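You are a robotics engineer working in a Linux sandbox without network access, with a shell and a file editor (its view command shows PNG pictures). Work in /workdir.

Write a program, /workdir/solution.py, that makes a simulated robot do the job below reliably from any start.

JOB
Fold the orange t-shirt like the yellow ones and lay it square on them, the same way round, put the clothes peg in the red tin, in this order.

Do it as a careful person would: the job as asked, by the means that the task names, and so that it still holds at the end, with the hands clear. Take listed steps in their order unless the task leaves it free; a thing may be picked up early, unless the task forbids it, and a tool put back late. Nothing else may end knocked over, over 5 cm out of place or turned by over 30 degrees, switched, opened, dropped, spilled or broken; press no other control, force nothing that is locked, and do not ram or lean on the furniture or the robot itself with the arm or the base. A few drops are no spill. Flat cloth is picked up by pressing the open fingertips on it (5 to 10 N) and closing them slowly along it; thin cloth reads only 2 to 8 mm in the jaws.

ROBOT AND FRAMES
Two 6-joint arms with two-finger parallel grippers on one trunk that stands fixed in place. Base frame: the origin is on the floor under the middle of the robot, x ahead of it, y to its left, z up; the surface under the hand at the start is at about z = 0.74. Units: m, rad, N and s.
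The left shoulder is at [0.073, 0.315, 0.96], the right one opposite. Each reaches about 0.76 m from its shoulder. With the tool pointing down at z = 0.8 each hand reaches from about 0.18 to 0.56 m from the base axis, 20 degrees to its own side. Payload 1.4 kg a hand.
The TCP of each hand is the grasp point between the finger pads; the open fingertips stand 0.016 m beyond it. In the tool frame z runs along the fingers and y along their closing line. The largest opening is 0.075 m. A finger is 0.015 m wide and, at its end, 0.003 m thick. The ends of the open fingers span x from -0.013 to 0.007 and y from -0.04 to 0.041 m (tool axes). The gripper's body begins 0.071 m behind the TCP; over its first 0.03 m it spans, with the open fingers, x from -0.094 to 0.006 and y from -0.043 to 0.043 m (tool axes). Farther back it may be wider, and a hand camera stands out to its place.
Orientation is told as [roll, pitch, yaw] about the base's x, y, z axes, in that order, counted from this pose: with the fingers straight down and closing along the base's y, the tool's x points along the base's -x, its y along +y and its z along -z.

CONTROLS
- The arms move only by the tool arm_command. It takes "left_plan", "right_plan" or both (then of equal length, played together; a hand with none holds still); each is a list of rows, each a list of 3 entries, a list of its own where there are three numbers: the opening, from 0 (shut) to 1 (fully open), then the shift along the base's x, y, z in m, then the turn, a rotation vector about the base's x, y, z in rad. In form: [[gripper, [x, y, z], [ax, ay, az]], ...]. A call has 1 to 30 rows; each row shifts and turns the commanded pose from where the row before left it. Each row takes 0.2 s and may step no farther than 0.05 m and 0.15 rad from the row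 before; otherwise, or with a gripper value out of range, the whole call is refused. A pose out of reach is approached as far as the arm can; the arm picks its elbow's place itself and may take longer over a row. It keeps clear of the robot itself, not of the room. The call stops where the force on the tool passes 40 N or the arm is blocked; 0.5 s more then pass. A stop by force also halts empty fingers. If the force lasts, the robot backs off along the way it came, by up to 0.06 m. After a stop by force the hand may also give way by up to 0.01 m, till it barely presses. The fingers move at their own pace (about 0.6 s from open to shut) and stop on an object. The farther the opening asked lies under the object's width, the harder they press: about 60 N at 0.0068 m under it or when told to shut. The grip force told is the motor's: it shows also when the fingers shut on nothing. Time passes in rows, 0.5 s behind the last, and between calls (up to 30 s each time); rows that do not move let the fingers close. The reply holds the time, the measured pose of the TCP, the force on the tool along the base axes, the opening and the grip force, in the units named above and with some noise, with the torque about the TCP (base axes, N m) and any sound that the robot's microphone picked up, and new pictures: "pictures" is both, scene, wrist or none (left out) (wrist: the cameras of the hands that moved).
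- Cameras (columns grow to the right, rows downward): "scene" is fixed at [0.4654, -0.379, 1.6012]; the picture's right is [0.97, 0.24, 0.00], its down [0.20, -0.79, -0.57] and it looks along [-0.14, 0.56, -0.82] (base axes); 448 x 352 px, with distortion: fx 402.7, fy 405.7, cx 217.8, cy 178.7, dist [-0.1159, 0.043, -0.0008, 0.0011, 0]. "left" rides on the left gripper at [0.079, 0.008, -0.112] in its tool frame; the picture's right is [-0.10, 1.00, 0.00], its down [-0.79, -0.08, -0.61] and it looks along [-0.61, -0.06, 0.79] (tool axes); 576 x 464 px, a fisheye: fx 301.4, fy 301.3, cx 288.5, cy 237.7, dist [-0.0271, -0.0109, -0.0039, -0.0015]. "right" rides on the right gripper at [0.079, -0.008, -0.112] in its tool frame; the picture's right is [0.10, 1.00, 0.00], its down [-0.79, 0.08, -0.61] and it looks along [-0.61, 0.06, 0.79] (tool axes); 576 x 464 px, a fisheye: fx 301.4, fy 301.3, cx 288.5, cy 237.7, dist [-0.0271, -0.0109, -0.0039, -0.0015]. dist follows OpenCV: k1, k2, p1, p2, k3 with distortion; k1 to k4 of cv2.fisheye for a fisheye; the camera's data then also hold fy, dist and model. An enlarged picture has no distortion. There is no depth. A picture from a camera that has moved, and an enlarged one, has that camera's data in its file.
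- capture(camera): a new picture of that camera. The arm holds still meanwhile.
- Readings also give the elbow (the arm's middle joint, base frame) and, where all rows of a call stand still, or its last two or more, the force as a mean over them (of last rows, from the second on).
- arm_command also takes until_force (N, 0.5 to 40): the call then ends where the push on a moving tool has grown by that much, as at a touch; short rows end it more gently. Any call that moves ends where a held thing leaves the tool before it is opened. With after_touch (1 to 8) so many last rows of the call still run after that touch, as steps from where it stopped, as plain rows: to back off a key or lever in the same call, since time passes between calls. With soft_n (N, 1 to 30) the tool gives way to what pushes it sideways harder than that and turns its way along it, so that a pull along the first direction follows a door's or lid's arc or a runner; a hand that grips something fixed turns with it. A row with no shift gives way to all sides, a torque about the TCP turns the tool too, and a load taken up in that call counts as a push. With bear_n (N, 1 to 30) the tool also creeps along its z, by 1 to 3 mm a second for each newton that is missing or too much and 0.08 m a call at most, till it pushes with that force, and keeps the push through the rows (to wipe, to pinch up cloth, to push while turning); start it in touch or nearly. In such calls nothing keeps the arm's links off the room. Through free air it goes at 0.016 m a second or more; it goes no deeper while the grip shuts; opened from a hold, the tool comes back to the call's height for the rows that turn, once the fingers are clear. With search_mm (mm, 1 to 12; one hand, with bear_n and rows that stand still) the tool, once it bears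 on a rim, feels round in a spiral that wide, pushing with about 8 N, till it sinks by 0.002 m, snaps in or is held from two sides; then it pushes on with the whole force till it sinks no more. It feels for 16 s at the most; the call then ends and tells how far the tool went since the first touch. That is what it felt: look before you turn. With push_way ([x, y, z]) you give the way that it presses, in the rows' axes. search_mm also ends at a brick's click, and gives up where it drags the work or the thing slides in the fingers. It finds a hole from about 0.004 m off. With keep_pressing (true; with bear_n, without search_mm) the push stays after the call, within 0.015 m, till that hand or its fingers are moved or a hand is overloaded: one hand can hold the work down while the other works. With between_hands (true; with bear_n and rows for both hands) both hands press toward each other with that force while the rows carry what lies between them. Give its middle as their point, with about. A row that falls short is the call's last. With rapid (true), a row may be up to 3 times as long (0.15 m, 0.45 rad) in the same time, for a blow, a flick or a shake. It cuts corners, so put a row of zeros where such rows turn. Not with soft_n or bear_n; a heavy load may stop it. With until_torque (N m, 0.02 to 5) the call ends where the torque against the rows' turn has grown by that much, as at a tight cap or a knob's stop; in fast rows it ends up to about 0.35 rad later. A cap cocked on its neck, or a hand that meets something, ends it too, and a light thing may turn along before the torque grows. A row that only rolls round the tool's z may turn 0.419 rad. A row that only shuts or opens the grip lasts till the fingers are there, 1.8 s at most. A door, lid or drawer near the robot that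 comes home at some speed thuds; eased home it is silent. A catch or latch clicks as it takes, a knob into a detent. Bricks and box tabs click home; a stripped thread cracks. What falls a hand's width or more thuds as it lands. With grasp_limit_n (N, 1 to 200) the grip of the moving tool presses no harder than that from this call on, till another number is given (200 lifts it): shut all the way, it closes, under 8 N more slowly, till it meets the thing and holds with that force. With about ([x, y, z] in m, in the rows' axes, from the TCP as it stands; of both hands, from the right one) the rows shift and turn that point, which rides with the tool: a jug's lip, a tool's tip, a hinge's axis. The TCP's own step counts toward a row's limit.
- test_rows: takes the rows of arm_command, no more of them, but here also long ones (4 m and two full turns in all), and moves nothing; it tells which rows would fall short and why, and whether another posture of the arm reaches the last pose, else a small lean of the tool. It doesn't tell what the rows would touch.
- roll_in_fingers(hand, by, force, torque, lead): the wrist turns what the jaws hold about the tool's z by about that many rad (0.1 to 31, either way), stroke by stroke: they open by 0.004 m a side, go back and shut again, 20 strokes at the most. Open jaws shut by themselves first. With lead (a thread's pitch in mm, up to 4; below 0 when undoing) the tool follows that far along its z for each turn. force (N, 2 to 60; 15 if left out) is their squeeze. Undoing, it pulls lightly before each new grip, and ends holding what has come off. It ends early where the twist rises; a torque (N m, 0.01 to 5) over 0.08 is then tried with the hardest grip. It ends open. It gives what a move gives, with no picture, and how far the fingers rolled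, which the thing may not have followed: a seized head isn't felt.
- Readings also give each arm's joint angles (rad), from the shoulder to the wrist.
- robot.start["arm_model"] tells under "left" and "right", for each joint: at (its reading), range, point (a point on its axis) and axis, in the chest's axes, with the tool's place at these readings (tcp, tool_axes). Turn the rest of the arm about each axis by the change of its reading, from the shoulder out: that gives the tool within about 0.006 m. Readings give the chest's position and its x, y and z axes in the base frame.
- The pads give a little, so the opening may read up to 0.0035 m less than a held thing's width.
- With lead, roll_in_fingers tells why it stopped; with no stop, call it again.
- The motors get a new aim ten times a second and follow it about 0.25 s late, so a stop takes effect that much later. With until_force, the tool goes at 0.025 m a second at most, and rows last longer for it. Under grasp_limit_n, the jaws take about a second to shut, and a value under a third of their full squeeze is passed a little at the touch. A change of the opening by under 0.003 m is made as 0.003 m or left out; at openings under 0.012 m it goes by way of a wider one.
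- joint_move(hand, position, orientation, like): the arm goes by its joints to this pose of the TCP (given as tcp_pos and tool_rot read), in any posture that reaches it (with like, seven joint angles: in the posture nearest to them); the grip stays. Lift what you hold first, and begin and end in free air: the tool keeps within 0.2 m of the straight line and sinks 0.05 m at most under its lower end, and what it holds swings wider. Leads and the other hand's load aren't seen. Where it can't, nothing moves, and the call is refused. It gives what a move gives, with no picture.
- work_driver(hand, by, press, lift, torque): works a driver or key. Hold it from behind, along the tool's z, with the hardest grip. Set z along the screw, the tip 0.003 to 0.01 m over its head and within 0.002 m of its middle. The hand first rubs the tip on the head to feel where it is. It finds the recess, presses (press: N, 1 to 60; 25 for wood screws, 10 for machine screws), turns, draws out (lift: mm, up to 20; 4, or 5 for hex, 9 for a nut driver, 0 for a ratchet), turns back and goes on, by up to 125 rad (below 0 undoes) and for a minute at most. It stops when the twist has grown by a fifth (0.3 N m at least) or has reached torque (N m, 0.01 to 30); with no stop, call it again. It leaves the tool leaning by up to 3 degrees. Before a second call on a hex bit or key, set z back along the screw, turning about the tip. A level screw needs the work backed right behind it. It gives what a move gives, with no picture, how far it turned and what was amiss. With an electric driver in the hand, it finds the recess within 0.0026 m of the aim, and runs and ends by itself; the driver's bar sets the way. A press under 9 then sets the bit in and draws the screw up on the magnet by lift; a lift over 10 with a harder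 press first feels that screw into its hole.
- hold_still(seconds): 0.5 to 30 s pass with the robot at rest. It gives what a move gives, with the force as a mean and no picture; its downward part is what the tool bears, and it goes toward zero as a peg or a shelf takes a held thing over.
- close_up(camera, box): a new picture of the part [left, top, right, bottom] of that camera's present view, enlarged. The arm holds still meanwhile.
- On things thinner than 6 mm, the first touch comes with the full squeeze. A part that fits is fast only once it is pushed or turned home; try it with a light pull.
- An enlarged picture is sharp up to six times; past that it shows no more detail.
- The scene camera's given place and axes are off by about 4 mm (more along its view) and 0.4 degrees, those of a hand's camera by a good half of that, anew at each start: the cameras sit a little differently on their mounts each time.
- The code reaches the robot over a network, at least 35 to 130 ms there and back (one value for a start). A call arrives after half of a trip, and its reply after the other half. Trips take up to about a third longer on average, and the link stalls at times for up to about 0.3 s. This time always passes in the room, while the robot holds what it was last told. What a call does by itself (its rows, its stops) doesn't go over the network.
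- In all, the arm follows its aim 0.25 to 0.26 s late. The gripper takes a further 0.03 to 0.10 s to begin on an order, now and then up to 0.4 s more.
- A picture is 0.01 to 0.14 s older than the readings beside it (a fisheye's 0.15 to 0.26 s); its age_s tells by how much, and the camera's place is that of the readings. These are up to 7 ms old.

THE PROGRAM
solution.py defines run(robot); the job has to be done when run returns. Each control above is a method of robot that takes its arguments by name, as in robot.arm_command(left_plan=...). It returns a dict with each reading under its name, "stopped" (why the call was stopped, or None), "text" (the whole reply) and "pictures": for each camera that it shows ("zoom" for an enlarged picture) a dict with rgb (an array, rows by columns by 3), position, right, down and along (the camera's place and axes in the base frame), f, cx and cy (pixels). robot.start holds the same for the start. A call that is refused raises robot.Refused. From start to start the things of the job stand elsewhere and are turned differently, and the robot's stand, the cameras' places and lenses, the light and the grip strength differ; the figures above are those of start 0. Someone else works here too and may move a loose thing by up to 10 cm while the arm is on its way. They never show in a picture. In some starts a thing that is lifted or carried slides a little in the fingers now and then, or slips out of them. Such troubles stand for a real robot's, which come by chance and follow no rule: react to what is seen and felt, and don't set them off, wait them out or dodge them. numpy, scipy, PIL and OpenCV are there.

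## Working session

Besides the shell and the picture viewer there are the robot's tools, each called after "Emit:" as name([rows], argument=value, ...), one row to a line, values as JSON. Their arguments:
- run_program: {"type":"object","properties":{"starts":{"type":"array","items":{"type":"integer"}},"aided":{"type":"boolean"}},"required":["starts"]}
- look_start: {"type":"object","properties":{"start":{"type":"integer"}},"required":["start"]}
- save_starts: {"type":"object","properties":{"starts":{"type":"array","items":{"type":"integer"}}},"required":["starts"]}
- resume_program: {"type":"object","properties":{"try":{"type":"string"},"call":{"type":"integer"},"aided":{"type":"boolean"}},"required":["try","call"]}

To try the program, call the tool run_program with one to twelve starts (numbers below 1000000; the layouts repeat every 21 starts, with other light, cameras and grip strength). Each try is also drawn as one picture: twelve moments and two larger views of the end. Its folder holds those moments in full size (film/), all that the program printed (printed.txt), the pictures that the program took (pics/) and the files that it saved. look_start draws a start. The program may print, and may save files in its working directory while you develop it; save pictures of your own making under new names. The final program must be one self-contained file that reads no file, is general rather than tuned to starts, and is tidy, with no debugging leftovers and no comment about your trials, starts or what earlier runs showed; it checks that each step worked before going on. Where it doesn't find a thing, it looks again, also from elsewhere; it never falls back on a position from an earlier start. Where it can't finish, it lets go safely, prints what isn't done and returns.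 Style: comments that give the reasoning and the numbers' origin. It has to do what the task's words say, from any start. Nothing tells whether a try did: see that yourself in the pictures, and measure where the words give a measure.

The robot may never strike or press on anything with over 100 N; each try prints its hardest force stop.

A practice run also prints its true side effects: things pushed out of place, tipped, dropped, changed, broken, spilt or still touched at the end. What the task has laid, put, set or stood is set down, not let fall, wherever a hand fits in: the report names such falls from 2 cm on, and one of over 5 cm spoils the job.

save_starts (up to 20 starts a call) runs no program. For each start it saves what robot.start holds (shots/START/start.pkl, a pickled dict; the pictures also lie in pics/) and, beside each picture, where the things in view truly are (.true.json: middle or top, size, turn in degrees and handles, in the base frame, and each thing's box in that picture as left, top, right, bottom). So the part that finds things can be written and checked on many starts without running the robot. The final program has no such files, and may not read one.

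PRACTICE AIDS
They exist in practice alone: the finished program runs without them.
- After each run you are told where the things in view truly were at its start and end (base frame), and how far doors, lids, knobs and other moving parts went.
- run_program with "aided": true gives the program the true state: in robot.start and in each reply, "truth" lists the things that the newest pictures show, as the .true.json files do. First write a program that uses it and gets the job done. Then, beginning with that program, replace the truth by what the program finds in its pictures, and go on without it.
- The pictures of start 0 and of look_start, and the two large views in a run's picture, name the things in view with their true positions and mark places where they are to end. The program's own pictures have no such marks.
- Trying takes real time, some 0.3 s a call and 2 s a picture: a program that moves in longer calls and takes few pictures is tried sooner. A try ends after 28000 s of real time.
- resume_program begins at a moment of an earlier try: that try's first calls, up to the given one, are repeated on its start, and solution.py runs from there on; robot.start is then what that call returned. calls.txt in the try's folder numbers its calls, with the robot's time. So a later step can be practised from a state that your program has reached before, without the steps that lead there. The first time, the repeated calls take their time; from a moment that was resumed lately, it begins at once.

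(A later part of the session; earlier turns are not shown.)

```bash
cd /workdir/dev && cat v7.py v5.py s6a.py
```

```text
from scipy.optimize import least_squares
def yellow(c,g):
    h,s,v=hsv(c,g); m=(h>37)&(h<75)&(s>0.16)&(v>0.9); top=np.percentile(v[biggest(m)],70) if biggest(m).sum()>50 else 9
    return ndi.binary_opening(m&(v>0.8*top),iterations=2)
def pale_orange(c,g):
    h,s,v=hsv(c,g); return (h>14)&(h<38)&(s>0.27)&(v>0.6)
def mirror(half): return np.array(half+[(u,-v) for u,v in half[-2:0:-1]])
PILE=mirror([(-0.108,0),(-0.108,0.075),(-0.096,0.087),(0.085,0.087),(0.097,0.075),(0.108,0.054),(0.098,0.03),(0.098,0)])
def rays(p):
    r,k=np.indices(p['rgb'].shape[:2]); x,y=(k-p['cx'])/p['f'],(r-p['cy'])/p.get('fy',p['f']); td=np.maximum(np.hypot(x,y),1e-9); t=td
    for _ in range(6): t=td/(1+sum(k*t**(2*i+2) for i,k in enumerate(p['dist'])))
    return np.stack([x*np.sin(t)/td,y*np.sin(t)/td,np.cos(t)],-1)@np.array([p['right'],p['down'],p['along']])
def rim(pic,G,colour,tip,R,width):
    d=rays(pic); c=(pic['position']-tip)@R; e=d@R; q=c+e*((0.011-c[0])/np.minimum(e[...,0],-1e-3))[...,None]
    rgb=cv2.GaussianBlur(pic['rgb'],(0,0),0.8)
    hidden=(q[...,2]<0.008)&(abs(q[...,1])<width/2+0.012-0.4*q[...,2])|(q[...,2]<-0.05)|(rgb.max(2)<12)
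    m=ndi.binary_fill_holes(biggest(colour(rgb,G)&~hidden)|hidden&(q[...,2]<0.008))
    return d,m&~ndi.binary_erosion(m,border_value=1)&~ndi.binary_dilation(hidden,iterations=6)&(d[...,2]<-0.25)
def edge_distance(P,poly):
    a=poly; e=np.roll(poly,-1,0)-a; d=P[:,None]-a; t=np.clip((d*e).sum(2)/(e*e).sum(1),0,1)
    return np.linalg.norm(d-t[...,None]*e,axis=2).min(1)
SPREAD=np.r_[D([0.45,0.7,0.8,1.3,1.3,2.3]),[0.002]*3,[0.004]*3]
def calibrate(shots,F):
    views=[]
    for pic in shots:
        p,R=fk(pic['hand'],pic['q']); d,m=rim(pic,grey(pic),pale_orange,p+R@TIP,R,pic['width']); d=d[m&(d[...,2]<-0.4)][::6]
        if len(d)>15: views.append((pic,d@np.array([pic['right'],pic['down'],pic['along']]).T))
    def unpack(x): return {'left':x[:12]*SPREAD,'right':x[12:24]*SPREAD},Frame(F.at(*x[24:26]*0.01),F.a+x[26]*0.02)
    def misses(x):
        cal,S=unpack(x); out=[]
        for pic,d in views:
            pic=placed(pic,cal[pic['hand']]); o=pic['position']; e=d@np.array([pic['right'],pic['down'],pic['along']]); steep=np.maximum(-e[:,2],0.1); t=(o[2]-TABLE-0.003)/steep
            out.append(edge_distance(S.of(o+t[:,None]*e).T,SHIRT)*steep/np.hypot(0.001,0.0025*t))
        return out
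    def cost(x,k): return np.concatenate([x]+[k*np.sqrt(np.log1p((m/k)**2)*15/len(m)) for m in misses(x)])
    x=np.zeros(27)
    for k in (20,6,2): x=least_squares(cost,x,args=(k,),max_nfev=25).x
    return (*unpack(x),[np.median(m) for m in misses(x)])
def contour(m,U,V):
    c=max(cv2.findContours(m.astype(np.uint8),cv2.RETR_EXTERNAL,cv2.CHAIN_APPROX_NONE)[0],key=len); j,i=cv2.approxPolyDP(c,0.8,True)[:,0].T
    return np.c_[U[i,j],V[i,j]]
def find_pile(pic,G,T=None):
    if T is None: T=match(pic,G,PILE,Frame([0.32,0.3],0),(0,0),0.3,0.16,np.arange(-0.6,0.61,0.1),0.006,z=0.04,colour=yellow)[0]
    return match(pic,G,PILE,T,(0,0),0.17,0.02,np.arange(-0.1,0.101,0.01),z=0.04,colour=yellow)
def wood(c,g):
    h,s,v=hsv(c,g); return (h>22)&(h<44)&(s>0.15)&(s<0.45)&(v>1.05)
def red(c,g):
    h,s,v=hsv(c,g); return (h>-18)&(h<14)&(s>0.35)
def find_box(pic,G,colour,size,centre,radius):
    "the footprint of an upright convex thing is what its outlines, cast on the table and on its top, have in common"
    ms=[]
    for z in (0,size[2]):
        X,U,V=patch(np.r_[centre[:2],TABLE+z],0,(-radius,radius),(-radius,radius),0.001); c,seen=sample(pic,X)
        m=ndi.binary_closing(ndi.binary_opening(colour(c,G)&seen),iterations=3); ms.append(ndi.binary_fill_holes(m))
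    best=None
    for c in cv2.findContours((ms[0]&ms[1]).astype(np.uint8),cv2.RETR_EXTERNAL,cv2.CHAIN_APPROX_SIMPLE)[0]:
        q=cv2.boxPoints(cv2.minAreaRect(c))[:,::-1]*0.001-radius+centre[:2]; a,b=sorted((q[1]-q[0],q[2]-q[1]),key=flat)
        off=np.hypot(flat(b)-size[0],flat(a)-size[1])
        if best is None or off<best[1]: best=(Frame(q.mean(0),bearing(b)),off,round(flat(b),3),round(flat(a),3))
    return best
PEG=(0.084,0.017,0.015); TIN=(0.14,0.10,0.04)
def stand(h,P,yaw,spare=0.018,least=0.):
    az=bearing(P-BASE[h]); best=None
    for k in np.arange(0,1.01,0.1):
        y=yaw+k*((az-yaw+np.pi)%(2*np.pi)-np.pi)
        for p in np.arange(least,1.3,0.03):
            if max(strain(h,P+z*UP,tool(y,p),spare) for z in (0,0.04))<=0:
                c=p+0.7*abs(y-yaw)
                if best is None or c<best[0]: best=(c,tool(y,p))
                break
    return best[1] if best else tool(az,1.2)
def both(b,tag,ls,**k): return b.move(tag,left=[l[0] for l in ls],right=[l[1] for l in ls],**k)
PARK={'left':(np.array([0.2,0.55,1.0]),tool(1.0)),'right':(np.array([0.22,-0.52,0.93]),tool(-0.9))}
def park(b,hs=SIDES,d=0*UP):
    now={h:b.pose(h) for h in hs}; via={'left':(np.array([0.33,0.3,1.0]),tool(0)),'right':(np.array([0.36,-0.3,0.93]),tool(0))}
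    b.move('park',speed=0.22,**{h:[(P+0.04*UP+d,R),(np.r_[(P+d)[:2],max(0.9,P[2]+0.05)],R),via[h],PARK[h]] for h,(P,R) in now.items()})
KP=np.array([80,80,80,10,10,10.])
def jac(h,q,at=0*TIP):
    p,R=fk(h,q); J=[]
    for i in range(6):
        p2,R2=fk(h,q+1e-5*np.eye(6)[i]); J.append(np.r_[p2+R2@at-p-R@at,rvec(R2@R.T)]/1e-5)
    return np.array(J).T
def press(b,tg,n,grips=None):
    "tg: hand -> (tip,R) of the contact"
    rows={}; slip={}; tg={h:b.read(h,p) for h,p in tg.items()}
    for h,(P,R) in tg.items():
        q=ik(h,P-R@TIP,R); tau=jac(h,q,TIP).T@[0,0,-n,0,0,0]; s1=np.clip(b.slip[h]+(q-b.q(h))/0.006,-1,1)
        slip[h]=np.clip(s1+tau/KP/0.01,-1,1); aim=b.aim[h]; rows[h]=[]
        for k in (0,0,0.25,0.5,0.75,1):
            p,R2=order(h,q+k*tau/KP,s1+k*(slip[h]-s1)); f=0.5 if not rows[h] else 1
            d,t=f*(p-aim[0]),f*rvec(R2@aim[1].T); rows[h].append([b.grip[h],d.tolist(),t.tolist()]); aim=(aim[0]+d,rot(t)@aim[1])
    b.send(rows); b.slip.update(slip); b.say('press',tg,tg)
```

```bash
cd /workdir/dev && cat s6.py e17.py
```

```text
class Stuck(Exception): pass
def sight(b,hs,colour,F,poly,z,tag=''):
    for h in hs:
        pic=b.wrist(h); x,miss,n=register(pic,grey(pic),colour,F,poly,z,b.tip(h),b.R(h),b.last[h+'_width'])
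        print('SIGHT',tag,h,(x[:3]*1000).round(1).tolist(),np.degrees(x[3:]).round(1).tolist(),round(miss,2),n); keep(tag,h,pic,F,poly,z,b.last,x)
        if miss<0.7: b.err[h]=x
def pinch(b,op,least,thick=0.,n=4.5,tries=3,**tg):
    todo=list(tg)
    for h in tg: b.grip[h]=op
    for k in range(tries):
        b.move('above',speed=0.15,**{h:[(tg[h][0]+(0.04+thick)*UP,tg[h][1])]*2+[(tg[h][0]+(0.02+thick)*UP,tg[h][1])] for h in todo})
        press(b,{h:(tg[h][0]+(0.004+thick/2)*UP,tg[h][1]) for h in todo},n+1.5*k)
        if not b.jaws({h:list(np.arange(op-0.05,0.15,-0.05))+[0,0,0] for h in todo},creep=-0.0001):
            b.jaws({h:[0,0,0] for h in todo})
        b.move('up',speed=0.1,**{h:(tg[h][0]+0.02*UP,tg[h][1]) for h in todo})
        todo=[h for h in todo if b.last[h+'_width']<least]
        if not todo or k==tries-1: break
        print('MISS',todo); b.jaws({h:[op] for h in todo})
    if min(b.last[h+'_width'] for h in tg)<0.001: raise Stuck('pinch')
def opA(b,F,V):
    B=BASE['right']; ph,ps=(0.03,V['v0']),(0.4,V['v0']); Ph,Ps=F.at(*ph),F.at(*ps); a=F.a; d=0; op=V['opa']
    while flat(Ps-d*F.u-B)>0.62 and (Ph-d*F.u)[0]>0.23: d+=0.005
    b.grip={h:op for h in SIDES}; out=np.interp(Ph[0],[0.2,0.3],[-0.6,-0.15])
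    b.move('clear',speed=0.24,left=[(np.array([0.3,0.25,0.95]),tool(0)),(F.at(0.09,0.06,0.15),tool(a,-0.1))],right=[(np.array([0.38,-0.2,0.93]),tool(0,0.3)),(np.array([0.5,-0.32,0.87]),tool(0,0.6))])
    sight(b,['left'],pale_orange,F,SHIRT,0.002,'hem')
    pinch(b,op,0.0028,left=(Ph,tool(a,out)))
    b.move('pull',speed=0.1,left=(Ph-d*F.u+0.02*UP,tool(a-0.3,min(out,-0.4),-0.5)))
    if d: F=match(b.near(F.at(0.3-d,0.05),0.22),b.G['scene'],SHIRT,Frame(F.o-d*F.u,a),np.array((0.36,0.05)),0.22,0.05,np.arange(-0.2,0.21,0.02))[0]; print('pulled',round(d,3),F)
    Ps=F.at(*ps); Rr=stand('right',Ps,(bearing(Ps-B)+F.a)/2,least=0.4)
    b.move('hover',right=(Ps+0.14*UP-0.03*F.v,Rr)); sight(b,['right'],pale_orange,F,SHIRT,0.002,'shoulder')
    pinch(b,op,0.0028,right=(Ps,Rr))
    P0=b.pose('left')[0]; d=b.pose('right')[0]-P0; a0=bearing(d); L=np.linalg.norm(d); print('L0',L.round(3)); M0=P0+d/2; M0[2]=TABLE; L=max(L,0.365)+V['taut']
    S=Frame([0.30,0.085],D(-18)); al=S.a
    def line(M,ang,dz=0.,out=0.,roll=0.):
        e=unit(ang)*np.sqrt(L*L-dz*dz)/2+dz/2*UP
        return (M-e,tool(ang,out,roll)),(M+e,tool(ang+0.25,0.55))
    M1=S.at(L/2-0.02,0.02); hr=V['hr']
    both(b,'lift',[line(M0+0.08*UP+[0,0.01,0],a0-0.05,0,min(out,-0.4),-0.4)]+[line(M0+(M1-M0)*k+(0.1+0.25*k)*UP,a0+(al-a0)*k,0.05*k,-0.4*(1-k),-0.4*(1-k)) for k in (0.25,0.5,0.75,1)],speed=0.15)
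    def at(v,z,dz=0.,roll=0.): return line(S.at(L/2,v,z),al,dz,0,roll)
    both(b,'lay1',[at(-0.04,0.31,0.03),at(-0.125,0.235,0.01,-0.3),at(-0.2,hr+0.005,0,-0.45)],speed=0.1)
    both(b,'lay2',[at(-0.17,hr,0,-0.35),at(-0.08,0.09,0,-0.1),at(-0.02,0.03),at(0,0.018)],speed=0.1)
    b.jaws({h:[0.35] for h in SIDES}); park(b,d=0.015*S.v)
    return Frame(S.at(-0.03,-0.08),al)
def measure(b,F):
    pic=b.zoom([F.at(i,j) for i in(-0.04,0.5) for j in(-0.15,0.15)]); m,seen,U,W=cloth(pic,b.G['scene'],F,(-0.06,0.52),(-0.2,0.2),0.006)
    near=border(m,seen,U,W,(0.03,0.4),-1); far=border(m,seen,U,W,(0.03,0.4),1); hem=border(m.T,seen.T,W.T,U.T,(near(0)+0.02,far(0)-0.02),-1)
    print('STRIP right',near([0,0.42]).round(3),'left',far([0,0.42]).round(3),'width',(far-near)([0,0.42]).round(3),'hem',hem([-0.09,0.09]).round(3),'end',U[m].max().round(3))
    mid=(near+far)/2; S=Frame(F.at(hem(mid(0)),mid(0)),F.a+np.arctan(mid[1]))
    return S,(far-near)(0.22),np.array([S.of(F.at(*p)) for p in contour(m,U,W)])
def hand_points(width):
    s=np.arange(0,0.09,0.012)
    fingers=[(x,sg*(width/2+0.004+0.4*t),-t) for t in s for x in (0.01,-0.01-0.65*t) for sg in (1,-1)]
    body=[(x,y,z) for x in (0.01,-0.04,-0.092) for y in (-0.05,0.05) for z in (-0.085,-0.115,-0.17)]
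    lens=[(0.082+x,y,-0.126+z) for x in (-0.017,0.017) for y in (-0.025,0.025) for z in (-0.022,0.008)]
    return np.array(fingers+body+lens)
PLATE=(Frame((0,0),0),0.164,0.436,0.118)
def clash(P,R,pts,boxes):
    X=P[...,None,:]+pts@np.swapaxes(R,-1,-2); worst=-1
    for F,hu,hv,top in boxes:
        u,v=F.of(X); worst=np.maximum(worst,np.minimum(np.minimum(hu-abs(u),hv-abs(v)),TABLE+top-X[...,2]).max(-1))
    return worst
def hand(h,Q,u,v,z,tilt,roll=0.):
    sg=1 if h=='left' else -1; P=Q.at(u,sg*v,z)
    tw,ro,ti=[D(x).ravel() for x in np.meshgrid(np.arange(-10,71,2.),np.arange(-20,31,2.5),np.arange(0,1 if sg>0 else 31,2.))]
    R=rot((D(roll)+ro)[:,None]*Q.v)@rot((Q.a-sg*(np.pi/2-tw))[:,None]*UP)@rot((D(tilt)+ti)[:,None]*[0,-1,0])@DOWN
    i=np.argmin(tw**2+0.4*ro**2+0.6*ti**2+1e3*strain(h,P,R,0.016)+100*np.maximum(0,0.02+clash(P,R,hand_points(0),[PLATE])))
    return P,R[i]
def pair(Q,u,v,z,tl,tr,roll=0.): return hand('left',Q,u,v,z,tl,roll),hand('right',Q,u,v,z,tr,roll)
TOP=0.042
def look_pile(b,T=None):
    pic=b.zoom([np.array([x,y,0.76]) for x in (0.12,0.54) for y in (0.1,0.58)]) if T is None else b.near(T.at(0,0,TOP),0.2)
    T,a,m=find_pile(pic,b.G['scene'],T); print('PILE',T,round(a,4),round(m,4)); return T
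def opB(b,F,w,poly,T,V):
    pv=max(0.054,w/2-0.036); uf=V['uf']; op=V['op']; b.grip={h:0.3 for h in SIDES}; hv=pv+0.004
    b.move('dry',speed=0.24,left=[(np.array([0.3,0.42,1.0]),tool(-0.3)),hand('left',T,0.02,0.07,TOP+0.16,25),hand('left',T,0,0.07,TOP+0.12,30)],right=[(np.array([0.36,-0.2,0.95]),tool(0.5)),hand('right',T,0.02,0.16,TOP+0.16,45),hand('right',T,0,0.085,TOP+0.12,45)])
    sight(b,SIDES,yellow,T,PILE,TOP-0.002,'pile'); there=dict(b.err)
    both(b,'go',[pair(T,0.03,0.08,TOP+0.2,35,45),pair(F,uf,0.1,0.2,38,40),pair(F,uf,0.1,0.13,38,40)],speed=0.22)
    sight(b,SIDES,pale_orange,F,poly,0.006,'strip')
    l,r=pair(F,uf,pv,0,38,40); pinch(b,op,0.005,thick=0.005,tries=1,left=l,right=r)
    both(b,'lift',[pair(F,uf,hv,0.1,44,45),pair(F,uf-0.02,hv,0.29,50,50)],speed=0.1)
    b.err=there; end=V['end']; zr,tl=V['zr']
    both(b,'carry',[pair(T,0.14,hv,0.29,50,52),pair(T,0.14,hv,TOP+0.225,50,52)],speed=0.15); b.near(T.at(0.1,0,0.16),0.17)
    print('hang',[(T.of(np.array(p)).round(3).tolist(),round(p[2]-TABLE,3)) for t in things(b.r,'orange') for p in t['own_corners']+[t['neck']]])
    both(b,'lay',[pair(T,0.13,hv,TOP+0.2,50,52),pair(T,0.08,hv,TOP+0.175,50,52),pair(T,0,hv,TOP+0.11,45,52),pair(T,end+0.02,hv,TOP+0.065,28,52,5),pair(T,end,hv,TOP+zr,tl,52,5)],speed=0.08); b.near(T.at(0,0,0.05),0.17)
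    b.jaws({h:[0.3,0.4] for h in SIDES})
    both(b,'off',[pair(T,end-0.005,hv+0.01,TOP+0.08,tl,52,5),pair(T,end+0.01,hv+0.03,TOP+0.16,tl,52,5)],speed=0.1)
    b.move('away',speed=0.22,right=[(np.array([0.34,-0.1,0.95]),tool(0.8)),PARK['right']],left=[(np.array([0.3,0.42,1.0]),tool(-0.4)),PARK['left']])
    pic=b.near(T.at(0,0,0.045),0.17); Q,sz=outline(pic,b.G['scene'],T,z=0.01+TOP); print('FINAL',T.of(Q.o).round(3),round(np.degrees(Q.a-T.a)),sz.round(3))
def grid(*axes): return [a.ravel() for a in np.meshgrid(*axes,indexing='ij')]
def across(yaw,roll,pitch): return rot(yaw[:,None]*UP)@rot(roll[:,None]*[1,0,0])@rot(pitch[:,None]*[0,-1,0])@DOWN
def rail(y): return Frame((0.4,max(0.44,y)+0.2),0),1,0.2,0.15
def walls(B): return [(Frame(B.at(s*TIN[0]/2,0),B.a),0.003,TIN[1]/2,TIN[2]) for s in (1,-1)]+[(Frame(B.at(0,s*TIN[1]/2),B.a),TIN[0]/2,0.003,TIN[2]) for s in (1,-1)]
def peg_grasp(G,B,T):
    off,flip,roll,pitch=grid(D(np.arange(-18,19,6)),[0,np.pi],D(np.arange(-40,41,4)),D(np.arange(0,31,5)))
    R=across(G.a+flip+off,roll,pitch); P=G.at(0,0,0.003); boxes=[rail(P[1]+0.06),(T,0.125,0.105,0.08),(B,TIN[0]/2,TIN[1]/2,TIN[2])]
    cost=3*off**2+1.5*roll**2+0.5*(pitch-D(15))**2+0.2*(R[:,1,0]>0)+1e3*np.maximum(strain('left',P,R,0.018),strain('left',P+0.07*UP,R,0.018))+30*np.maximum(0,0.015+clash(P,R,hand_points(0.045),boxes))
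    i=cost.argmin(); print('grasp',np.degrees([off[i],roll[i],pitch[i]]).round(),round(cost[i],2)); return P,R[i],pitch[i]
def peg_place(B,pitch,R0):
    off,roll,u,v,z=grid(D(np.arange(-36,37,12)),D(np.arange(-68,69,4)),[-0.012,0,0.012],np.arange(-0.02,0.021,0.01),[0,0.006]); flip=np.pi*(R0[:,0]@B.u>0)
    R=across(B.a+flip+off,roll,0*roll+pitch); P=B.at(u[:,None],v[:,None],(z+0.012+0.012*abs(np.sin(roll)))[:,None])
    ends=np.array([(x,y,0) for x in (-0.045,0.045) for y in (-0.01,0.01)])@tool(0,pitch)
    hit=clash(P,R,np.r_[hand_points(0.03),ends],walls(B)+[rail(B.o[1]+0.09)])
    cost=20*z+0.3*off**2+0.2*roll**2+1e3*np.maximum(strain('left',P,R,0.016),strain('left',P+0.08*UP,R,0.016))+60*np.maximum(0,0.015+hit)
    i=cost.argmin(); print('place',np.degrees([off[i],roll[i]]).round(),u[i],round(v[i],2),z[i],'gap',round(-hit[i],3),round(cost[i],2)); return P[i],R[i]
def opP(b,T):
    pic=b.zoom([np.array([x,y,0.75]) for x in (0.38,0.82) for y in (0.06,0.5)]); c=np.array([0.58,0.28])
    G,*r=find_box(pic,b.G['scene'],wood,PEG,c,0.24); B,*r2=find_box(pic,b.G['scene'],red,TIN,c,0.28); print('PEG',G,r,'TIN',B,r2)
    P,R,pitch=peg_grasp(G,B,T); b.grip['left']=0.6; b.err['left']=np.zeros(6)
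    b.move('topeg',left=[(np.array([0.4,0.36,1.0]),tool(0,0.2)),(np.r_[P[0]-0.03,P[1],0.95],R),(P+0.07*UP,R)])
    pic=b.wrist('left'); G2,*r=find_box(pic,grey(pic),wood,PEG,G.o,0.15); print('PEG wrist',G2,r)
    if r[0]<0.02: G=G2
    P,R,pitch=peg_grasp(G,B,T)
    b.move('over',speed=0.1,left=[(P+0.05*UP,R),(P+0.025*UP,R)]); press(b,{'left':(P,R)},1.5)
    b.jaws({'left':[0,0,0]},grasp_limit_n=25)
    b.move('up',speed=0.1,left=(P+0.08*UP,R))
    P,R=peg_place(B,pitch,R); b.move('totin',speed=0.12,left=(P+0.08*UP,R))
    pic=b.wrist('left'); B2,*r=find_box(pic,grey(pic),red,TIN,B.o,0.2); print('TIN wrist',B2,r)
    if r[0]<0.02: B=B2
    P,R=peg_place(B,pitch,R); b.move('in',speed=0.07,left=[(P+0.05*UP,R),(P,R)]); b.near(B.o,0.1)
    b.jaws({'left':[0.42]}); b.move('out',speed=0.1,left=[(P-0.025*R[:,2],R),(P-0.025*R[:,2]+0.09*UP,R),(np.array([0.45,0.3,0.97]),R)]); b.near(B.o,0.1)
import pickle
KEPT=[]
def keep(tag,h,pic,F,poly,z,last,x):
    KEPT.append(dict(tag=tag,h=h,pic=pic,F=(F.o,F.a),poly=poly,z=z,last={k:v for k,v in last.items() if k not in ('pictures','truth')},x=x)); pickle.dump(KEPT,open('kept.pkl','wb'))
def run(robot):
    b=Bot(robot); lay=layout(robot); k=lay; b.G={c:grey(p) for c,p in robot.start['pictures'].items()}
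    V=dict(v0=0.09,opa=0.55,taut=0.008,hr=0.165,op=0.9,uf=0.219,end=-0.076,zr=[(0.045,18),(0.03,8)][k%2]); print(V)
    t=max([t for t in robot.start['truth'] if t['name'].startswith('folded')],key=lambda t:t['centre'][2]); TT=Frame(t['centre'],D(t['yaw']+90)); print('true pile',TT)
    try:
        F=opA(b,find_shirt(b.cam,b.G['scene'])[0],V); F,w,poly=measure(b,F)
        print('corners',[F.of(np.array(p)).round(3).tolist() for t in things(robot,'orange') for p in t['own_corners']+[t['neck']]])
        T=look_pile(b); opB(b,F,w,poly,T,V)
        print('TRUE corners',[TT.of(np.array(p)).round(3).tolist() for t in things(robot,'orange') for p in t['own_corners']+[t['neck']]+t['corners']])
        opP(b,T)
    except Stuck as e: print('STUCK',e)
```

```bash
cd /workdir/dev && cat e19.py; echo ------; cat cal9.py; echo ------; cat mock.py; echo -----; cat mk1.py; echo ----; cat mk3.sh mk.sh log.sh; echo ----; cat fin.py; cat zs2.py; cat ov.py; cat base.py
```

```text
import pickle
KEPT=[]
POSES={'left':[(0.33,0.2,0.22,-45,10,0),(0.30,-0.05,0.15,0,-6,0),(0.27,0,0.14,0,-30,0),(0.32,0.05,0.18,-18,5,0),(0.28,-0.1,0.17,-18,0,-26),(0.47,0.05,0.15,-108,38,0),(0.45,0.03,0.28,-108,50,0),(0.47,-0.02,0.2,-90,5,0),(0.45,-0.1,0.2,0,20,0),(0.42,-0.15,0.2,60,10,0),(0.5,-0.15,0.18,20,30,0),(0.30,-0.05,0.15,0,-6,0),(0.47,0.05,0.15,-108,38,0),(0.4,0.18,0.2,-90,45,0),(0.28,0.15,0.2,-85,25,0),(0.32,0.3,0.22,-90,5,0),(0.36,0.32,0.22,0,5,0)],
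'right':[(0.3,-0.15,0.2,0,-10,0),(0.45,-0.15,0.2,0,0,0),(0.56,-0.03,0.16,20,35,0),(0.58,-0.2,0.17,-4,32,0),(0.62,-0.05,0.22,-8,42,0),(0.43,-0.22,0.15,72,40,0),(0.43,-0.27,0.28,72,50,0),(0.45,-0.15,0.22,80,5,0),(0.42,-0.1,0.2,-80,15,0),(0.45,-0.15,0.2,0,0,0),(0.43,-0.22,0.15,72,40,0),(0.3,-0.15,0.2,90,40,0),(0.35,0.05,0.2,70,15,0),(0.3,0.2,0.2,86,35,0)]}
def run(robot):
    b=Bot(robot); b.grip={h:0.2 for h in SIDES}; KEPT.append(dict(truth=robot.start['truth']))
    b.move('park',speed=0.22,**{h:[PARK[h]] for h in SIDES})
    KEPT[0]['zoom']=[b.zoom([np.array([x,y,0.74]) for x in (0.15,0.75) for y in (-0.47,0.2)]),b.zoom([np.array([x,y,0.76]) for x in (0.12,0.54) for y in (0.1,0.58)])]; KEPT[0]['scene']=b.cam
    for h in SIDES:
        for x,y,z,yaw,pitch,roll in POSES[h]:
            R=tool(D(yaw),D(pitch),D(roll)); b.move('go',speed=0.22,**{h:(np.array([x,y,TABLE+z+0.02]),R)})
            def keep(kind): KEPT.append(dict(h=h,kind=kind,pic=b.wrist(h),last={k:v for k,v in b.last.items() if k not in ('pictures','truth')},slip=b.slip[h]))
            keep('A'); b.last=robot.hold_still(seconds=1); keep('B')
            b.move('down',speed=0.1,**{h:(np.array([x,y,TABLE+z-0.02]),R)}); b.last=robot.hold_still(seconds=1); keep('C')
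        b.move('park',speed=0.22,**{h:[(np.array([0.33,0.3 if h=='left' else -0.3,1.0]),tool(0)),PARK[h]]})
    pickle.dump(KEPT,open('kept.pkl','wb'))
------
import pickle,time
from base import load,truth,save
from c6 import *
for f in ('v1','v3','v7'): exec(open(f+'.py').read())
ims=[]
for s in (4,7,8,11):
    K=pickle.load(open(f'/workdir/runs/023_start{s}/kept.pkl','rb')); o,u,v,a=frame([t for t in K[0]['truth'] if t['name'].startswith('orange')][0]); F=Frame(o,a)
    sh=[dict(k['pic'],hand=k['h'],width=0.015,q=ik(k['h'],np.array(k['last'][k['h']+'_tcp_pos']),Rot.from_euler('xyz',k['last'][k['h']+'_tool_rot']).as_matrix()@DOWN)) for k in K[1:] if k['kind']=='B']
    F0=find_shirt(K[0]['scene'],grey(K[0]['scene']))[0]; t0=time.time(); cal,S,m=calibrate([sh[i] for i in (1,5,7,9,14,19,22,25,26,29)],F0)
    print(s,round(time.time()-t0,1),F,F0,S,np.round(m,2),[np.degrees(c[:6]).round(1).tolist() for c in cal.values()])
    t=max([t for t in truth(s) if t['name'].startswith('folded')],key=lambda t:t['centre'][2]); T=Frame(t['centre'],D(t['yaw']+90)); row=[]
    for i in (15,16):
        p=placed(sh[i],cal['left']); Q,ar,mm=find_pile(p,grey(p)); print('   pile',(T.of(Q.o)*1e3).round(),((Q.o-T.o)*1e3).round(),round(np.degrees(Q.a-T.a),1),round(ar,4),round(mm,4))
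        im=sample(p,patch(T.at(0,0,0.04),T.a,(-0.15,0.15),(-0.13,0.13),0.0008)[0])[0][::-1,::-1].copy(); cv2.polylines(im,[(([0.15,0.13]-PILE)/0.0008)[:,::-1].astype(np.int32)],True,(255,0,0)); row.append(im)
    ims.append(np.vstack(row))
save('o.png',np.hstack(ims))
------
"mock.py START: runs solution.py on a kinematic stand-in, to catch errors and tight clearances"
import sys,os,copy,builtins
from base import load,truth
import f2,cmodel,c4
from c4 import *
class Refused(Exception): pass
class Mock:
    Refused=Refused
    def __init__(s,n):
        s.start=load(n); s.start['truth']=truth(n); s.L={k:v for k,v in s.start.items() if 'joints allow' not in k}; s.L['stopped']=None; s.L['text']=''; s.n=0; s.pics=0
        s.aim={h:(np.array(s.L[h+'_tcp_pos']),Rot.from_euler('xyz',s.L[h+'_tool_rot']).as_matrix()@DOWN) for h in SIDES}; s.q={h:ik(h,*s.aim[h]) for h in SIDES}
    def reply(s):
        for h in SIDES:
            p,R=fk(h,s.q[h]); s.L[h+'_tcp_pos']=p.tolist(); s.L[h+'_tool_rot']=Rot.from_matrix(R@DOWN).as_euler('xyz').tolist()
        s.n+=1; return dict(s.L)
    def arm_command(s,left_plan=None,right_plan=None,**kw):
        pl={h:r for h,r in zip(SIDES,(left_plan,right_plan)) if r}; N={len(r) for r in pl.values()}; assert len(N)==1 and 1<=max(N)<=30; worst={}
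        for i in range(max(N)):
            for h,r in pl.items():
                g,d,t=r[i]; assert 0<=g<=1 and np.linalg.norm(d)<=0.05*(3 if kw.get('rapid') else 1) and np.linalg.norm(t)<=0.15*(3 if kw.get('rapid') else 1),r[i]
                s.aim[h]=(s.aim[h][0]+d,rot(t)@s.aim[h][1]); qa=ik(h,*s.aim[h])-SAG; s.q[h]=np.clip(s.q[h],qa-band(s.q[h]),qa+band(s.q[h])); s.L[h+'_width']=max(0.003,g*0.075)
                s.L[h+'_wrist_force']=[0,0,kw.get('bear_n',0)]
            cf={}
            for h in SIDES: p,R=fk(h,s.q[h]); cf[h]=[np.array(a)[None] for a in f2.conf(h,p+R@TIP,R)]
            for k,v in cmodel.dists(f2.CP,cf,np.zeros(1))[0].items(): worst[k]=min(worst.get(k,9),v[0])
        if 'bear_n' in kw:
            for h in pl:
                p,R=fk(h,s.q[h]); low=(p+R@TIP)[2]-abs(R[2,1])*s.L[h+'_width']/2; p[2]-=np.clip(low-0.746,-0.02,0.03); s.q[h]=ik(h,p,R); s.aim[h]=fk(h,s.q[h]+SAG+band(s.q[h])*np.sign(ik(h,p-0.02*UP,R)-s.q[h]))
        s.L['time']+=0.2*max(N)+0.6
        if min(worst.values())<0.02: builtins.print('      TIGHT',{k:int(v*1000) for k,v in worst.items() if v<0.02},[np.round(fk(h,s.q[h])[0],2).tolist() for h in SIDES])
        return s.reply()
    def joint_move(s,hand,position,orientation,like=None):
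        s.aim[hand]=(np.array(position),Rot.from_euler('xyz',orientation).as_matrix()@DOWN); s.q[hand]=ik(hand,*s.aim[hand]); return s.reply()
    def capture(s,camera): s.pics+=1; return s.reply()
    def close_up(s,camera,box): s.pics+=1; r=s.reply(); r['pictures']={'zoom':s.start['pictures'][camera]}; return r
    def hold_still(s,seconds): return s.reply()
src=open('../solution.py').read().replace("with open('log.txt','a') as f: builtins.print(*a,file=f)","builtins.print(*a)"); g={}; exec(src,g)
if len(sys.argv)>2: exec(open(sys.argv[2]).read(),g)
os.makedirs('/tmp/mock',exist_ok=True); os.chdir('/tmp/mock')
for n in sys.argv[1].split(','):
    m=g['M']=Mock(int(n)); builtins.print('== start',n); g['run'](m); builtins.print('time',round(m.L['time']),'calls',m.n,'pics',m.pics)
-----
def match(pic,G,shape,F,*a,_m=match,**k): return _m(pic,G,shape,F,*a,**k) if a[0][0] in (0.22,0) else (F,0,0)
def outline(pic,G,F,r=0,z=0): return F,np.array([0.225,0.185])
def measure(b,F): return F,0.18,None
def things(r,n): return []
def sight(*a): pass
def _tr(n): return [t for t in M.start['truth'] if t['name'].startswith(n)][0]
def look_pile(b,T=None):
    t=max([t for t in M.start['truth'] if t['name'].startswith('folded')],key=lambda t:t['centre'][2]); return Frame(t['centre'],D(t['yaw']+90))
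def find_box(pic,G,colour,size,c,r): t=_tr('clothes' if size==PEG else 'peg tin'); return Frame(t.get('centre',t.get('top')),D(t['yaw'])),0
----
python3 mock.py $1 mk1.py 2>&1 | awk '/== start/{printf "\n%s ",$3; g=0; u=0} /TIGHT/{t=$0; sub(/\[\[.*/,"",t); gsub(/ |TIGHT|\x27/,"",t); pend=t; next} /unre/{if(u++<2)printf "%s;",$0} /Error|Trace/{printf "%s;",$0} /^place/{if(g==0)printf "%s;",$0; g=2} {if(pend!=""){ if(pend ~ /:-|:[0-3][,}]/) printf "%s@%s;",pend,$2; pend=""}}' | sed 's/  */ /g'
#!/bin/bash
cd /workdir/dev; cat "$@" > ../solution.py; date
#!/bin/bash
d=/workdir/runs/$(printf %03d $1)_start$2; cat $d/log.txt $d/printed.txt 2>/dev/null | sed -e 's/, /,/g' -e 's/  */ /g' -e 's/as far as the arm can: //' | cut -c1-${3:-230}
----
"fin.py RUN starts idx [W]: ortho of the final packet in the true pile's frame, with the pile's box"
import sys,glob,re
from base import load,truth,loadpic,save
from c4 import *
for f in ('v1','v3'): exec(open(f+'.py').read())
W=int(sys.argv[4]) if len(sys.argv)>4 else 280; ims=[]; raw=[]
for s in sys.argv[2].split(','):
    d=f'/workdir/runs/{int(sys.argv[1]):03d}_start{s}'; fs=sorted(glob.glob(d+'/pics/*zoom.png')); p=loadpic(fs[int(sys.argv[3])][:-4])
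    x,y,a=map(float,re.findall(r'PILE F\(([-\d.]+),([-\d.]+),([-\d.]+)',open(d+'/log.txt').read())[-1]); T=Frame((x,y),D(a)); res=0.34/W
    im=sample(p,patch(T.at(0,0,0.05),T.a,(-0.17,0.17),(-0.17,0.17),res)[0])[0][::-1,::-1][:W,:W].copy()
    cv2.rectangle(im,(int((0.17-0.0945)/res),int((0.17-0.1145)/res)),(int((0.17+0.0945)/res),int((0.17+0.1145)/res)),(0,255,255),1); cv2.putText(im,s,(4,16),0,0.6,(255,0,0),2)
    ims.append(np.vstack([im,cv2.resize(p['rgb'],(W,int(W*352/448)),interpolation=cv2.INTER_AREA)]))
c=min(len(ims),1700//W)
while len(ims)%c: ims.append(0*ims[0])
save('o.png',np.vstack([np.hstack(ims[i:i+c]) for i in range(0,len(ims),c)]))
"zs2.py RUN starts idxs [W] [kind]: one column per start"
import sys,glob,cv2,numpy as np
W=int(sys.argv[4]) if len(sys.argv)>4 else 280; H=int(W*352/448); kind=sys.argv[5] if len(sys.argv)>5 else 'zoom'
cols=[]
for s in sys.argv[2].split(','):
    fs=sorted(glob.glob(f'/workdir/runs/{int(sys.argv[1]):03d}_start{s}/pics/*{kind}.png')); ims=[]
    for n in sys.argv[3].split(','):
        try: f=fs[int(n)]; im=cv2.resize(cv2.imread(f),(W,H),interpolation=cv2.INTER_AREA); cv2.putText(im,f's{s} '+f.split('/')[-1][:3],(3,15),0,0.5,(0,0,255),2)
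        except IndexError: im=np.zeros((H,W,3),np.uint8)
        ims.append(im)
    cols.append(np.vstack(ims))
cv2.imwrite('/workdir/dev/o.png',np.hstack(cols))
"ov.py RUN starts box(x0,x1,y0,y1,z) idx(list of zoom indices) [W]"
import sys,glob
from base import *
x0,x1,y0,y1,z=map(float,sys.argv[3].split(',')); W=int(sys.argv[5]) if len(sys.argv)>5 else 420
rows=[]
for s in sys.argv[2].split(','):
    fs=sorted(glob.glob(f'/workdir/runs/{int(sys.argv[1]):03d}_start{s}/pics/*zoom.png')); ims=[]
    for n in sys.argv[4].split(','):
        p=loadpic(fs[int(n)][:-4]); res=(y1-y0)/W
        im=grid(ortho(p,z,x0,x1,y0,y1,res),x0,x1,y0,y1,res,0.05); cv2.putText(im,f's{s} {fs[int(n)][-12:-9]}',(40,28),0,0.5,(255,0,0),2); ims.append(im)
    rows.append(ims)
if len(rows[0])==1:
    ims=[r[0] for r in rows]; c=max(1,1700//W)
    if len(ims)>c:
        while len(ims)%c: ims.append(0*ims[0])
    rows=[ims[i:i+c] for i in range(0,len(ims),c)]
save('/workdir/dev/o.png',np.vstack([np.hstack(r) for r in rows]))
import numpy as np, cv2, pickle, json
from scipy.spatial.transform import Rotation as Rot
DOWN=np.diag([-1.,1.,-1.])
def load(s): return pickle.load(open(f'/workdir/shots/{s}/start.pkl','rb'))
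def truth(s):
    th={}
    for c in ('scene','left','right'):
        for t in json.load(open(f'/workdir/shots/{s}/pics/000_{c}.true.json'))['things']:
            t.pop('box',None); th[json.dumps(t)]=t
    return list(th.values())
def loadpic(path):
    p=json.load(open(path+'.json')); p={k:(np.array(v) if isinstance(v,list) else v) for k,v in p.items()}
    p['rgb']=cv2.imread(path+'.png')[:,:,::-1].copy(); return p
def project(p,X):
    d=np.asarray(X,float)-p['position']
    x,y,z=d@p['right'],d@p['down'],d@p['along']
    fy=p.get('fy',p['f'])
    if p.get('model')=='fisheye':
        r=np.hypot(x,y); t=np.arctan2(r,z); k=p['dist']
        td=t*(1+k[0]*t**2+k[1]*t**4+k[2]*t**6+k[3]*t**8); s=td/np.maximum(r,1e-9)
        u,v=x*s,y*s; ok=t<1.15
    else:
        ok=z>0.01; z=np.where(ok,z,1); u,v=x/z,y/z
        if 'dist' in p and p.get('model')=='radial':
            k1,k2,p1,p2,k3=p['dist']; r2=u*u+v*v; ok=ok&(r2<1.2); g=1+k1*r2+k2*r2**2+k3*r2**3
            u,v=u*g+2*p1*u*v+p2*(r2+2*u*u), v*g+p1*(r2+2*v*v)+2*p2*u*v
    return np.stack([np.where(ok,p['f']*u+p['cx'],-1e4),np.where(ok,fy*v+p['cy'],-1e4)],-1)
def ortho(p,z=0.742,x0=0.0,x1=0.95,y0=-0.7,y1=0.7,res=0.002):
    xs=np.arange(x1,x0,-res); ys=np.arange(y1,y0,-res)
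    X,Y=np.meshgrid(xs,ys,indexing='ij')
    uv=project(p,np.stack([X,Y,np.full_like(X,z)],-1)).astype(np.float32)
    return cv2.remap(p['rgb'],uv[...,0],uv[...,1],cv2.INTER_LINEAR)
def grid(im,x0=0.0,x1=0.95,y0=-0.7,y1=0.7,res=0.002,step=0.1):
    im=im.copy(); o=im.copy()
    for x in np.arange(np.ceil(x0/step)*step,x1,step):
        r=int(round((x1-x)/res)); cv2.line(o,(0,r),(im.shape[1],r),(0,255,255),1); cv2.putText(im,f'{x:.2f}',(2,r-2),0,0.35,(255,255,0),1)
    for y in np.arange(np.ceil(y0/step)*step,y1,step):
        c=int(round((y1-y)/res)); cv2.line(o,(c,0),(c,im.shape[0]),(0,255,255),1); cv2.putText(im,f'{y:.2f}',(c+2,10),0,0.35,(255,255,0),1)
    return cv2.addWeighted(im,0.75,o,0.25,0)
def save(n,im): cv2.imwrite(n,im[:,:,::-1])
```

```bash
cd /workdir/dev && ./log.sh 21 3 170 | grep -v '^ *!!' | cut -c1-170 | head -70; ls ../runs | tail -20; nproc
```

```text
{'v0': 0.09,'opa': 0.55,'taut': 0.008,'hr': 0.165,'op': 0.9,'uf': 0.219,'end': -0.076,'zr': (0.03,8)}
true pile F(0.292,0.279,11.0)
 4.0 clear l [266,-136,887] r=[-6,4,0] Fz=-0.5 w=41.0 e=[-1,-8,-3] [-1,0,0] 
 4.0 clear r [497,-321,869] r=[0,-34,0] Fz=0.6 w=41.0 e=[-3,-1,-1] [0,1,0] 
SIGHT hem left [4.0,-6.8,-1.1] [-1.3,-1.3,1.7] 0.2 236
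 6.1 above l [203,-86,763] r=[2,34,0] Fz=0.9 w=41.0 e=[0,7,2] [1,0,0] 
 7.8 press l [202,-90,747] r=[2,34,1] Fz=8.0 w=40.8 e=[0,3,2] [0,0,0] 
 16.6 jaws l [203,-93,747] r=[2,34,1] Fz=8.9 w=4.3 
 17.6 up l [199,-88,760] r=[2,34,0] Fz=-0.8 w=4.2 e=[-4,5,-1] [1,0,0] 
 19.1 pull l [201,-89,759] r=[-26,35,-16] Fz=-1.4 w=4.2 e=[-1,4,-2] [2,0,0] 
 20.9 hover r [585,-117,883] r=[0,-25,11] Fz=-1.9 w=41.0 e=[8,5,3] [1,-2,0] 
SIGHT shoulder right [21.3,-5.0,4.8] [-3.1,-0.6,0.3] 0.47 171
 22.5 above r [556,-99,795] r=[3,-22,10] Fz=1.1 w=41.0 e=[2,-12,40] [-1,1,0] !! s far as the arm can: row 4 (row 4: the arm would meet the other arm; short by 0.005 m and
 23.3 above+ r [556,-99,795] r=[3,-22,10] Fz=1.0 w=41.0 e=[1,-11,40] [-1,1,0] !! s far as the arm can: row 1 (row 1: the arm would meet the other arm; short by 0.029 m an
 24.0 above+ r [556,-99,795] r=[3,-22,10] Fz=0.6 w=41.0 e=[1,-11,39] [-1,1,0] !! s far as the arm can: row 1 (row 1: the arm would meet the other arm; short by 0.03 m and
 24.8 press r [556,-99,795] r=[3,-22,10] Fz=0.4 w=41.0 e=[1,-11,55] [-1,1,0] !! s far as the arm can: row 1 (row 1: the arm would meet the other arm; short by 0.037 m and
 27.6 jaws r [556,-98,794] r=[3,-22,10] Fz=0.9 w=0.0 
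 28.3 up r [559,-95,793] r=[4,-23,9] Fz=1.3 w=0.0 e=[4,-7,38] [0,0,0] !! s far as the arm can: row 1 (row 1: the arm would meet the other arm; short by 0.018 m and 0.017 
 29.1 up+ r [559,-94,793] r=[4,-23,9] Fz=1.5 w=0.0 e=[5,-7,37] [0,0,0] !! s far as the arm can: row 1 (row 1: the arm would meet the other arm; short by 0.035 m and 0.017
 29.8 up+ r [559,-94,792] r=[4,-23,9] Fz=1.2 w=0.0 e=[5,-7,37] [0,0,0] !! s far as the arm can: row 1 (row 1: the arm would meet the other arm; short by 0.035 m and 0.017
MISS ['right']
 31.0 jaws r [559,-94,792] r=[4,-23,9] Fz=1.1 w=41.4 
 31.8 above r [559,-93,792] r=[4,-23,9] Fz=2.0 w=41.4 e=[4,-6,37] [0,0,0] !! s far as the arm can: row 1 (row 1: the arm would meet the other arm; short by 0.032 m and 0.
 32.5 above+ r [559,-93,792] r=[4,-23,9] Fz=1.4 w=41.4 e=[4,-6,37] [0,0,0] !! s far as the arm can: row 1 (row 1: the arm would meet the other arm; short by 0.034 m and 0
 33.3 above+ r [559,-93,792] r=[4,-23,9] Fz=1.5 w=41.4 e=[4,-6,37] [0,0,0] !! s far as the arm can: row 1 (row 1: the arm would meet the other arm; short by 0.034 m and 0
 34.0 press r [560,-92,792] r=[4,-23,9] Fz=2.2 w=41.4 e=[5,-5,53] [0,0,0] !! s far as the arm can: row 1 (row 1: the arm would meet the other arm; short by 0.031 m and 0.
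 36.7 jaws r [558,-93,787] r=[4,-23,9] Fz=1.4 w=0.0 
 37.4 up r [559,-92,785] r=[4,-23,9] Fz=1.8 w=0.0 e=[4,-5,30] [0,0,0] !! s far as the arm can: row 1 (row 1: the arm would meet the other arm; short by 0.031 m and 0.017 
 38.2 up+ r [559,-92,785] r=[4,-23,9] Fz=1.4 w=0.0 e=[4,-5,30] [0,0,0] !! s far as the arm can: row 1 (row 1: the arm would meet the other arm; short by 0.032 m and 0.017
 39.0 up+ r [560,-92,785] r=[4,-23,9] Fz=1.5 w=0.0 e=[5,-4,30] [0,0,0] !! s far as the arm can: row 1 (row 1: the arm would meet the other arm; short by 0.029 m and 0.017
MISS ['right']
 40.0 jaws r [559,-91,785] r=[4,-23,9] Fz=1.4 w=41.6 
 40.8 above r [559,-91,785] r=[4,-23,9] Fz=1.5 w=41.6 e=[4,-4,30] [0,0,-1] !! s far as the arm can: row 1 (row 1: the arm would meet the other arm; short by 0.025 m and 0
 41.7 above+ r [554,-86,751] r=[3,-23,10] Fz=5.8 w=41.8 e=[-1,1,-5] [0,0,0] 
 43.5 press r [555,-85,747] r=[3,-23,10] Fz=17.1 w=41.4 e=[0,2,8] [0,0,0] 
 46.7 jaws r [559,-91,751] r=[2,-24,10] Fz=5.2 w=13.4 stopped in row 7 (right hand): the held thing left the tool; the commanded pose is now the measured one
 52.7 jaws r [560,-91,752] r=[2,-24,10] Fz=2.2 w=4.0 
 53.4 up r [559,-90,753] r=[2,-24,10] Fz=1.6 w=4.0 e=[4,-3,-3] [-1,-1,-1] !! s far as the arm can: row 1 (row 1: the arm would meet the other arm; short by 0.009 m and 0.
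 54.2 up+ r [559,-90,753] r=[2,-24,10] Fz=0.6 w=4.0 e=[4,-2,-2] [-1,-1,0] !! s far as the arm can: row 1 (row 1: the arm would meet the other arm; short by 0.016 m and 0.
 54.9 up+ r [559,-90,753] r=[2,-24,10] Fz=0.1 w=4.0 e=[4,-2,-2] [-1,-1,0] !! s far as the arm can: row 1 (row 1: the arm would meet the other arm; short by 0.017 m and 0.
L0 0.373
 58.9 lift l [286,120,1059] r=[-6,-19,-16] Fz=-1.1 w=2.7 e=[1,3,-7] [0,-1,3] 
 58.9 lift r [611,6,1118] r=[41,-55,-31] Fz=1.6 w=3.8 e=[-15,8,7] [1,1,3] 
 63.1 lay1 l [238,-97,906] r=[-24,2,-19] Fz=0.4 w=2.6 e=[4,2,-5] [1,0,0] 
 63.1 lay1 r [578,-220,892] r=[3,-29,-6] Fz=-0.2 w=3.8 e=[-1,-1,-13] [0,2,0] 
 66.6 lay2 l [302,88,757] r=[1,0,-19] Fz=0.9 w=2.6 e=[6,-4,-2] [-1,-1,0] 
 66.6 lay2 r [642,-28,761] r=[9,-38,-9] Fz=1.8 w=3.8 e=[1,0,7] [0,-1,0] 
 67.6 jaws l [299,90,755] r=[1,1,-20] Fz=1.2 w=26.6 
 67.6 jaws r [648,-27,762] r=[9,-39,-10] Fz=1.5 w=25.9 
 73.2 park l [183,562,1000] r=[3,-2,56] Fz=-1.8 w=26.6 e=[-13,5,-1] [-1,2,0] 
 73.2 park r [205,-518,925] r=[1,1,-52] Fz=-1.3 w=25.9 e=[6,-3,0] [-2,0,0] 
STRIP right [-0.078 -0.08 ] left [0.109 0.088] width [0.186 0.169] hem [0.017 0.006] end 0.46
corners [[0.007,0.055],[0.01,-0.021],[0.337,0.062],[0.325,-0.068],[0.43,-0.002]]
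PILE F(0.303,0.282,10.9) 0.0355 0.0014
 79.9 dry l [285,359,904] r=[-1,-28,-81] Fz=1.0 w=22.6 e=[-1,1,1] [1,0,0] 
 79.9 dry r [294,201,893] r=[1,-48,100] Fz=0.2 w=22.9 e=[-4,-3,-4] [0,1,0] 
SIGHT pile left [11.6,7.8,9.2] [-1.0,1.2,-0.2] 0.7 169
SIGHT pile right [14.6,-17.3,-5.9] [-5.3,-0.4,2.8] 1.3 204
 83.7 go l [487,40,859] r=[3,-36,-112] Fz=0.0 w=22.6 e=[-3,-3,-2] [1,0,-1] 
 83.7 go r [411,-137,864] r=[4,-42,67] Fz=2.1 w=22.9 e=[-3,-4,-1] [0,1,-1] 
SIGHT strip left [7.1,-3.3,10.8] [0.1,-0.8,1.0] 0.58 319
SIGHT strip right [6.4,-0.5,-1.8] [-3.8,3.9,1.0] 1.28 314
 86.0 above l [478,11,756] r=[-1,-39,-109] Fz=1.9 w=67.5 e=[-1,0,2] [0,0,0] 
 86.0 above r [433,-88,762] r=[2,-43,68] Fz=1.8 w=67.5 e=[4,1,1] [0,0,-1] 
 87.7 press l [480,10,748] r=[0,-39,-111] Fz=12.2 w=67.5 e=[1,0,12] [0,-1,0] 
 87.7 press r [439,-86,753] r=[-1,-44,71] Fz=11.3 w=67.5 e=[10,3,11] [1,-3,0] 
 96.7 jaws l [484,8,747] r=[1,-39,-112] Fz=13.5 w=7.4 
 96.7 jaws r [439,-86,753] r=[-1,-44,72] Fz=12.6 w=7.8 
 97.6 up l [483,8,750] r=[1,-39,-111] Fz=2.7 w=7.2 e=[4,-2,1] [-1,-1,0] 
 97.6 up r [435,-87,759] r=[1,-44,70] Fz=-1.8 w=7.7 e=[6,2,3] [1,-2,0] 
021_start13
021_start14
021_start16
021_start17
021_start2
021_start20
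021_start3
021_start4
021_start5
021_start7
022_start11
022_start17
022_start19
022_start4
022_start7
022_start8
023_start11
023_start4
023_start7
023_start8
2
```

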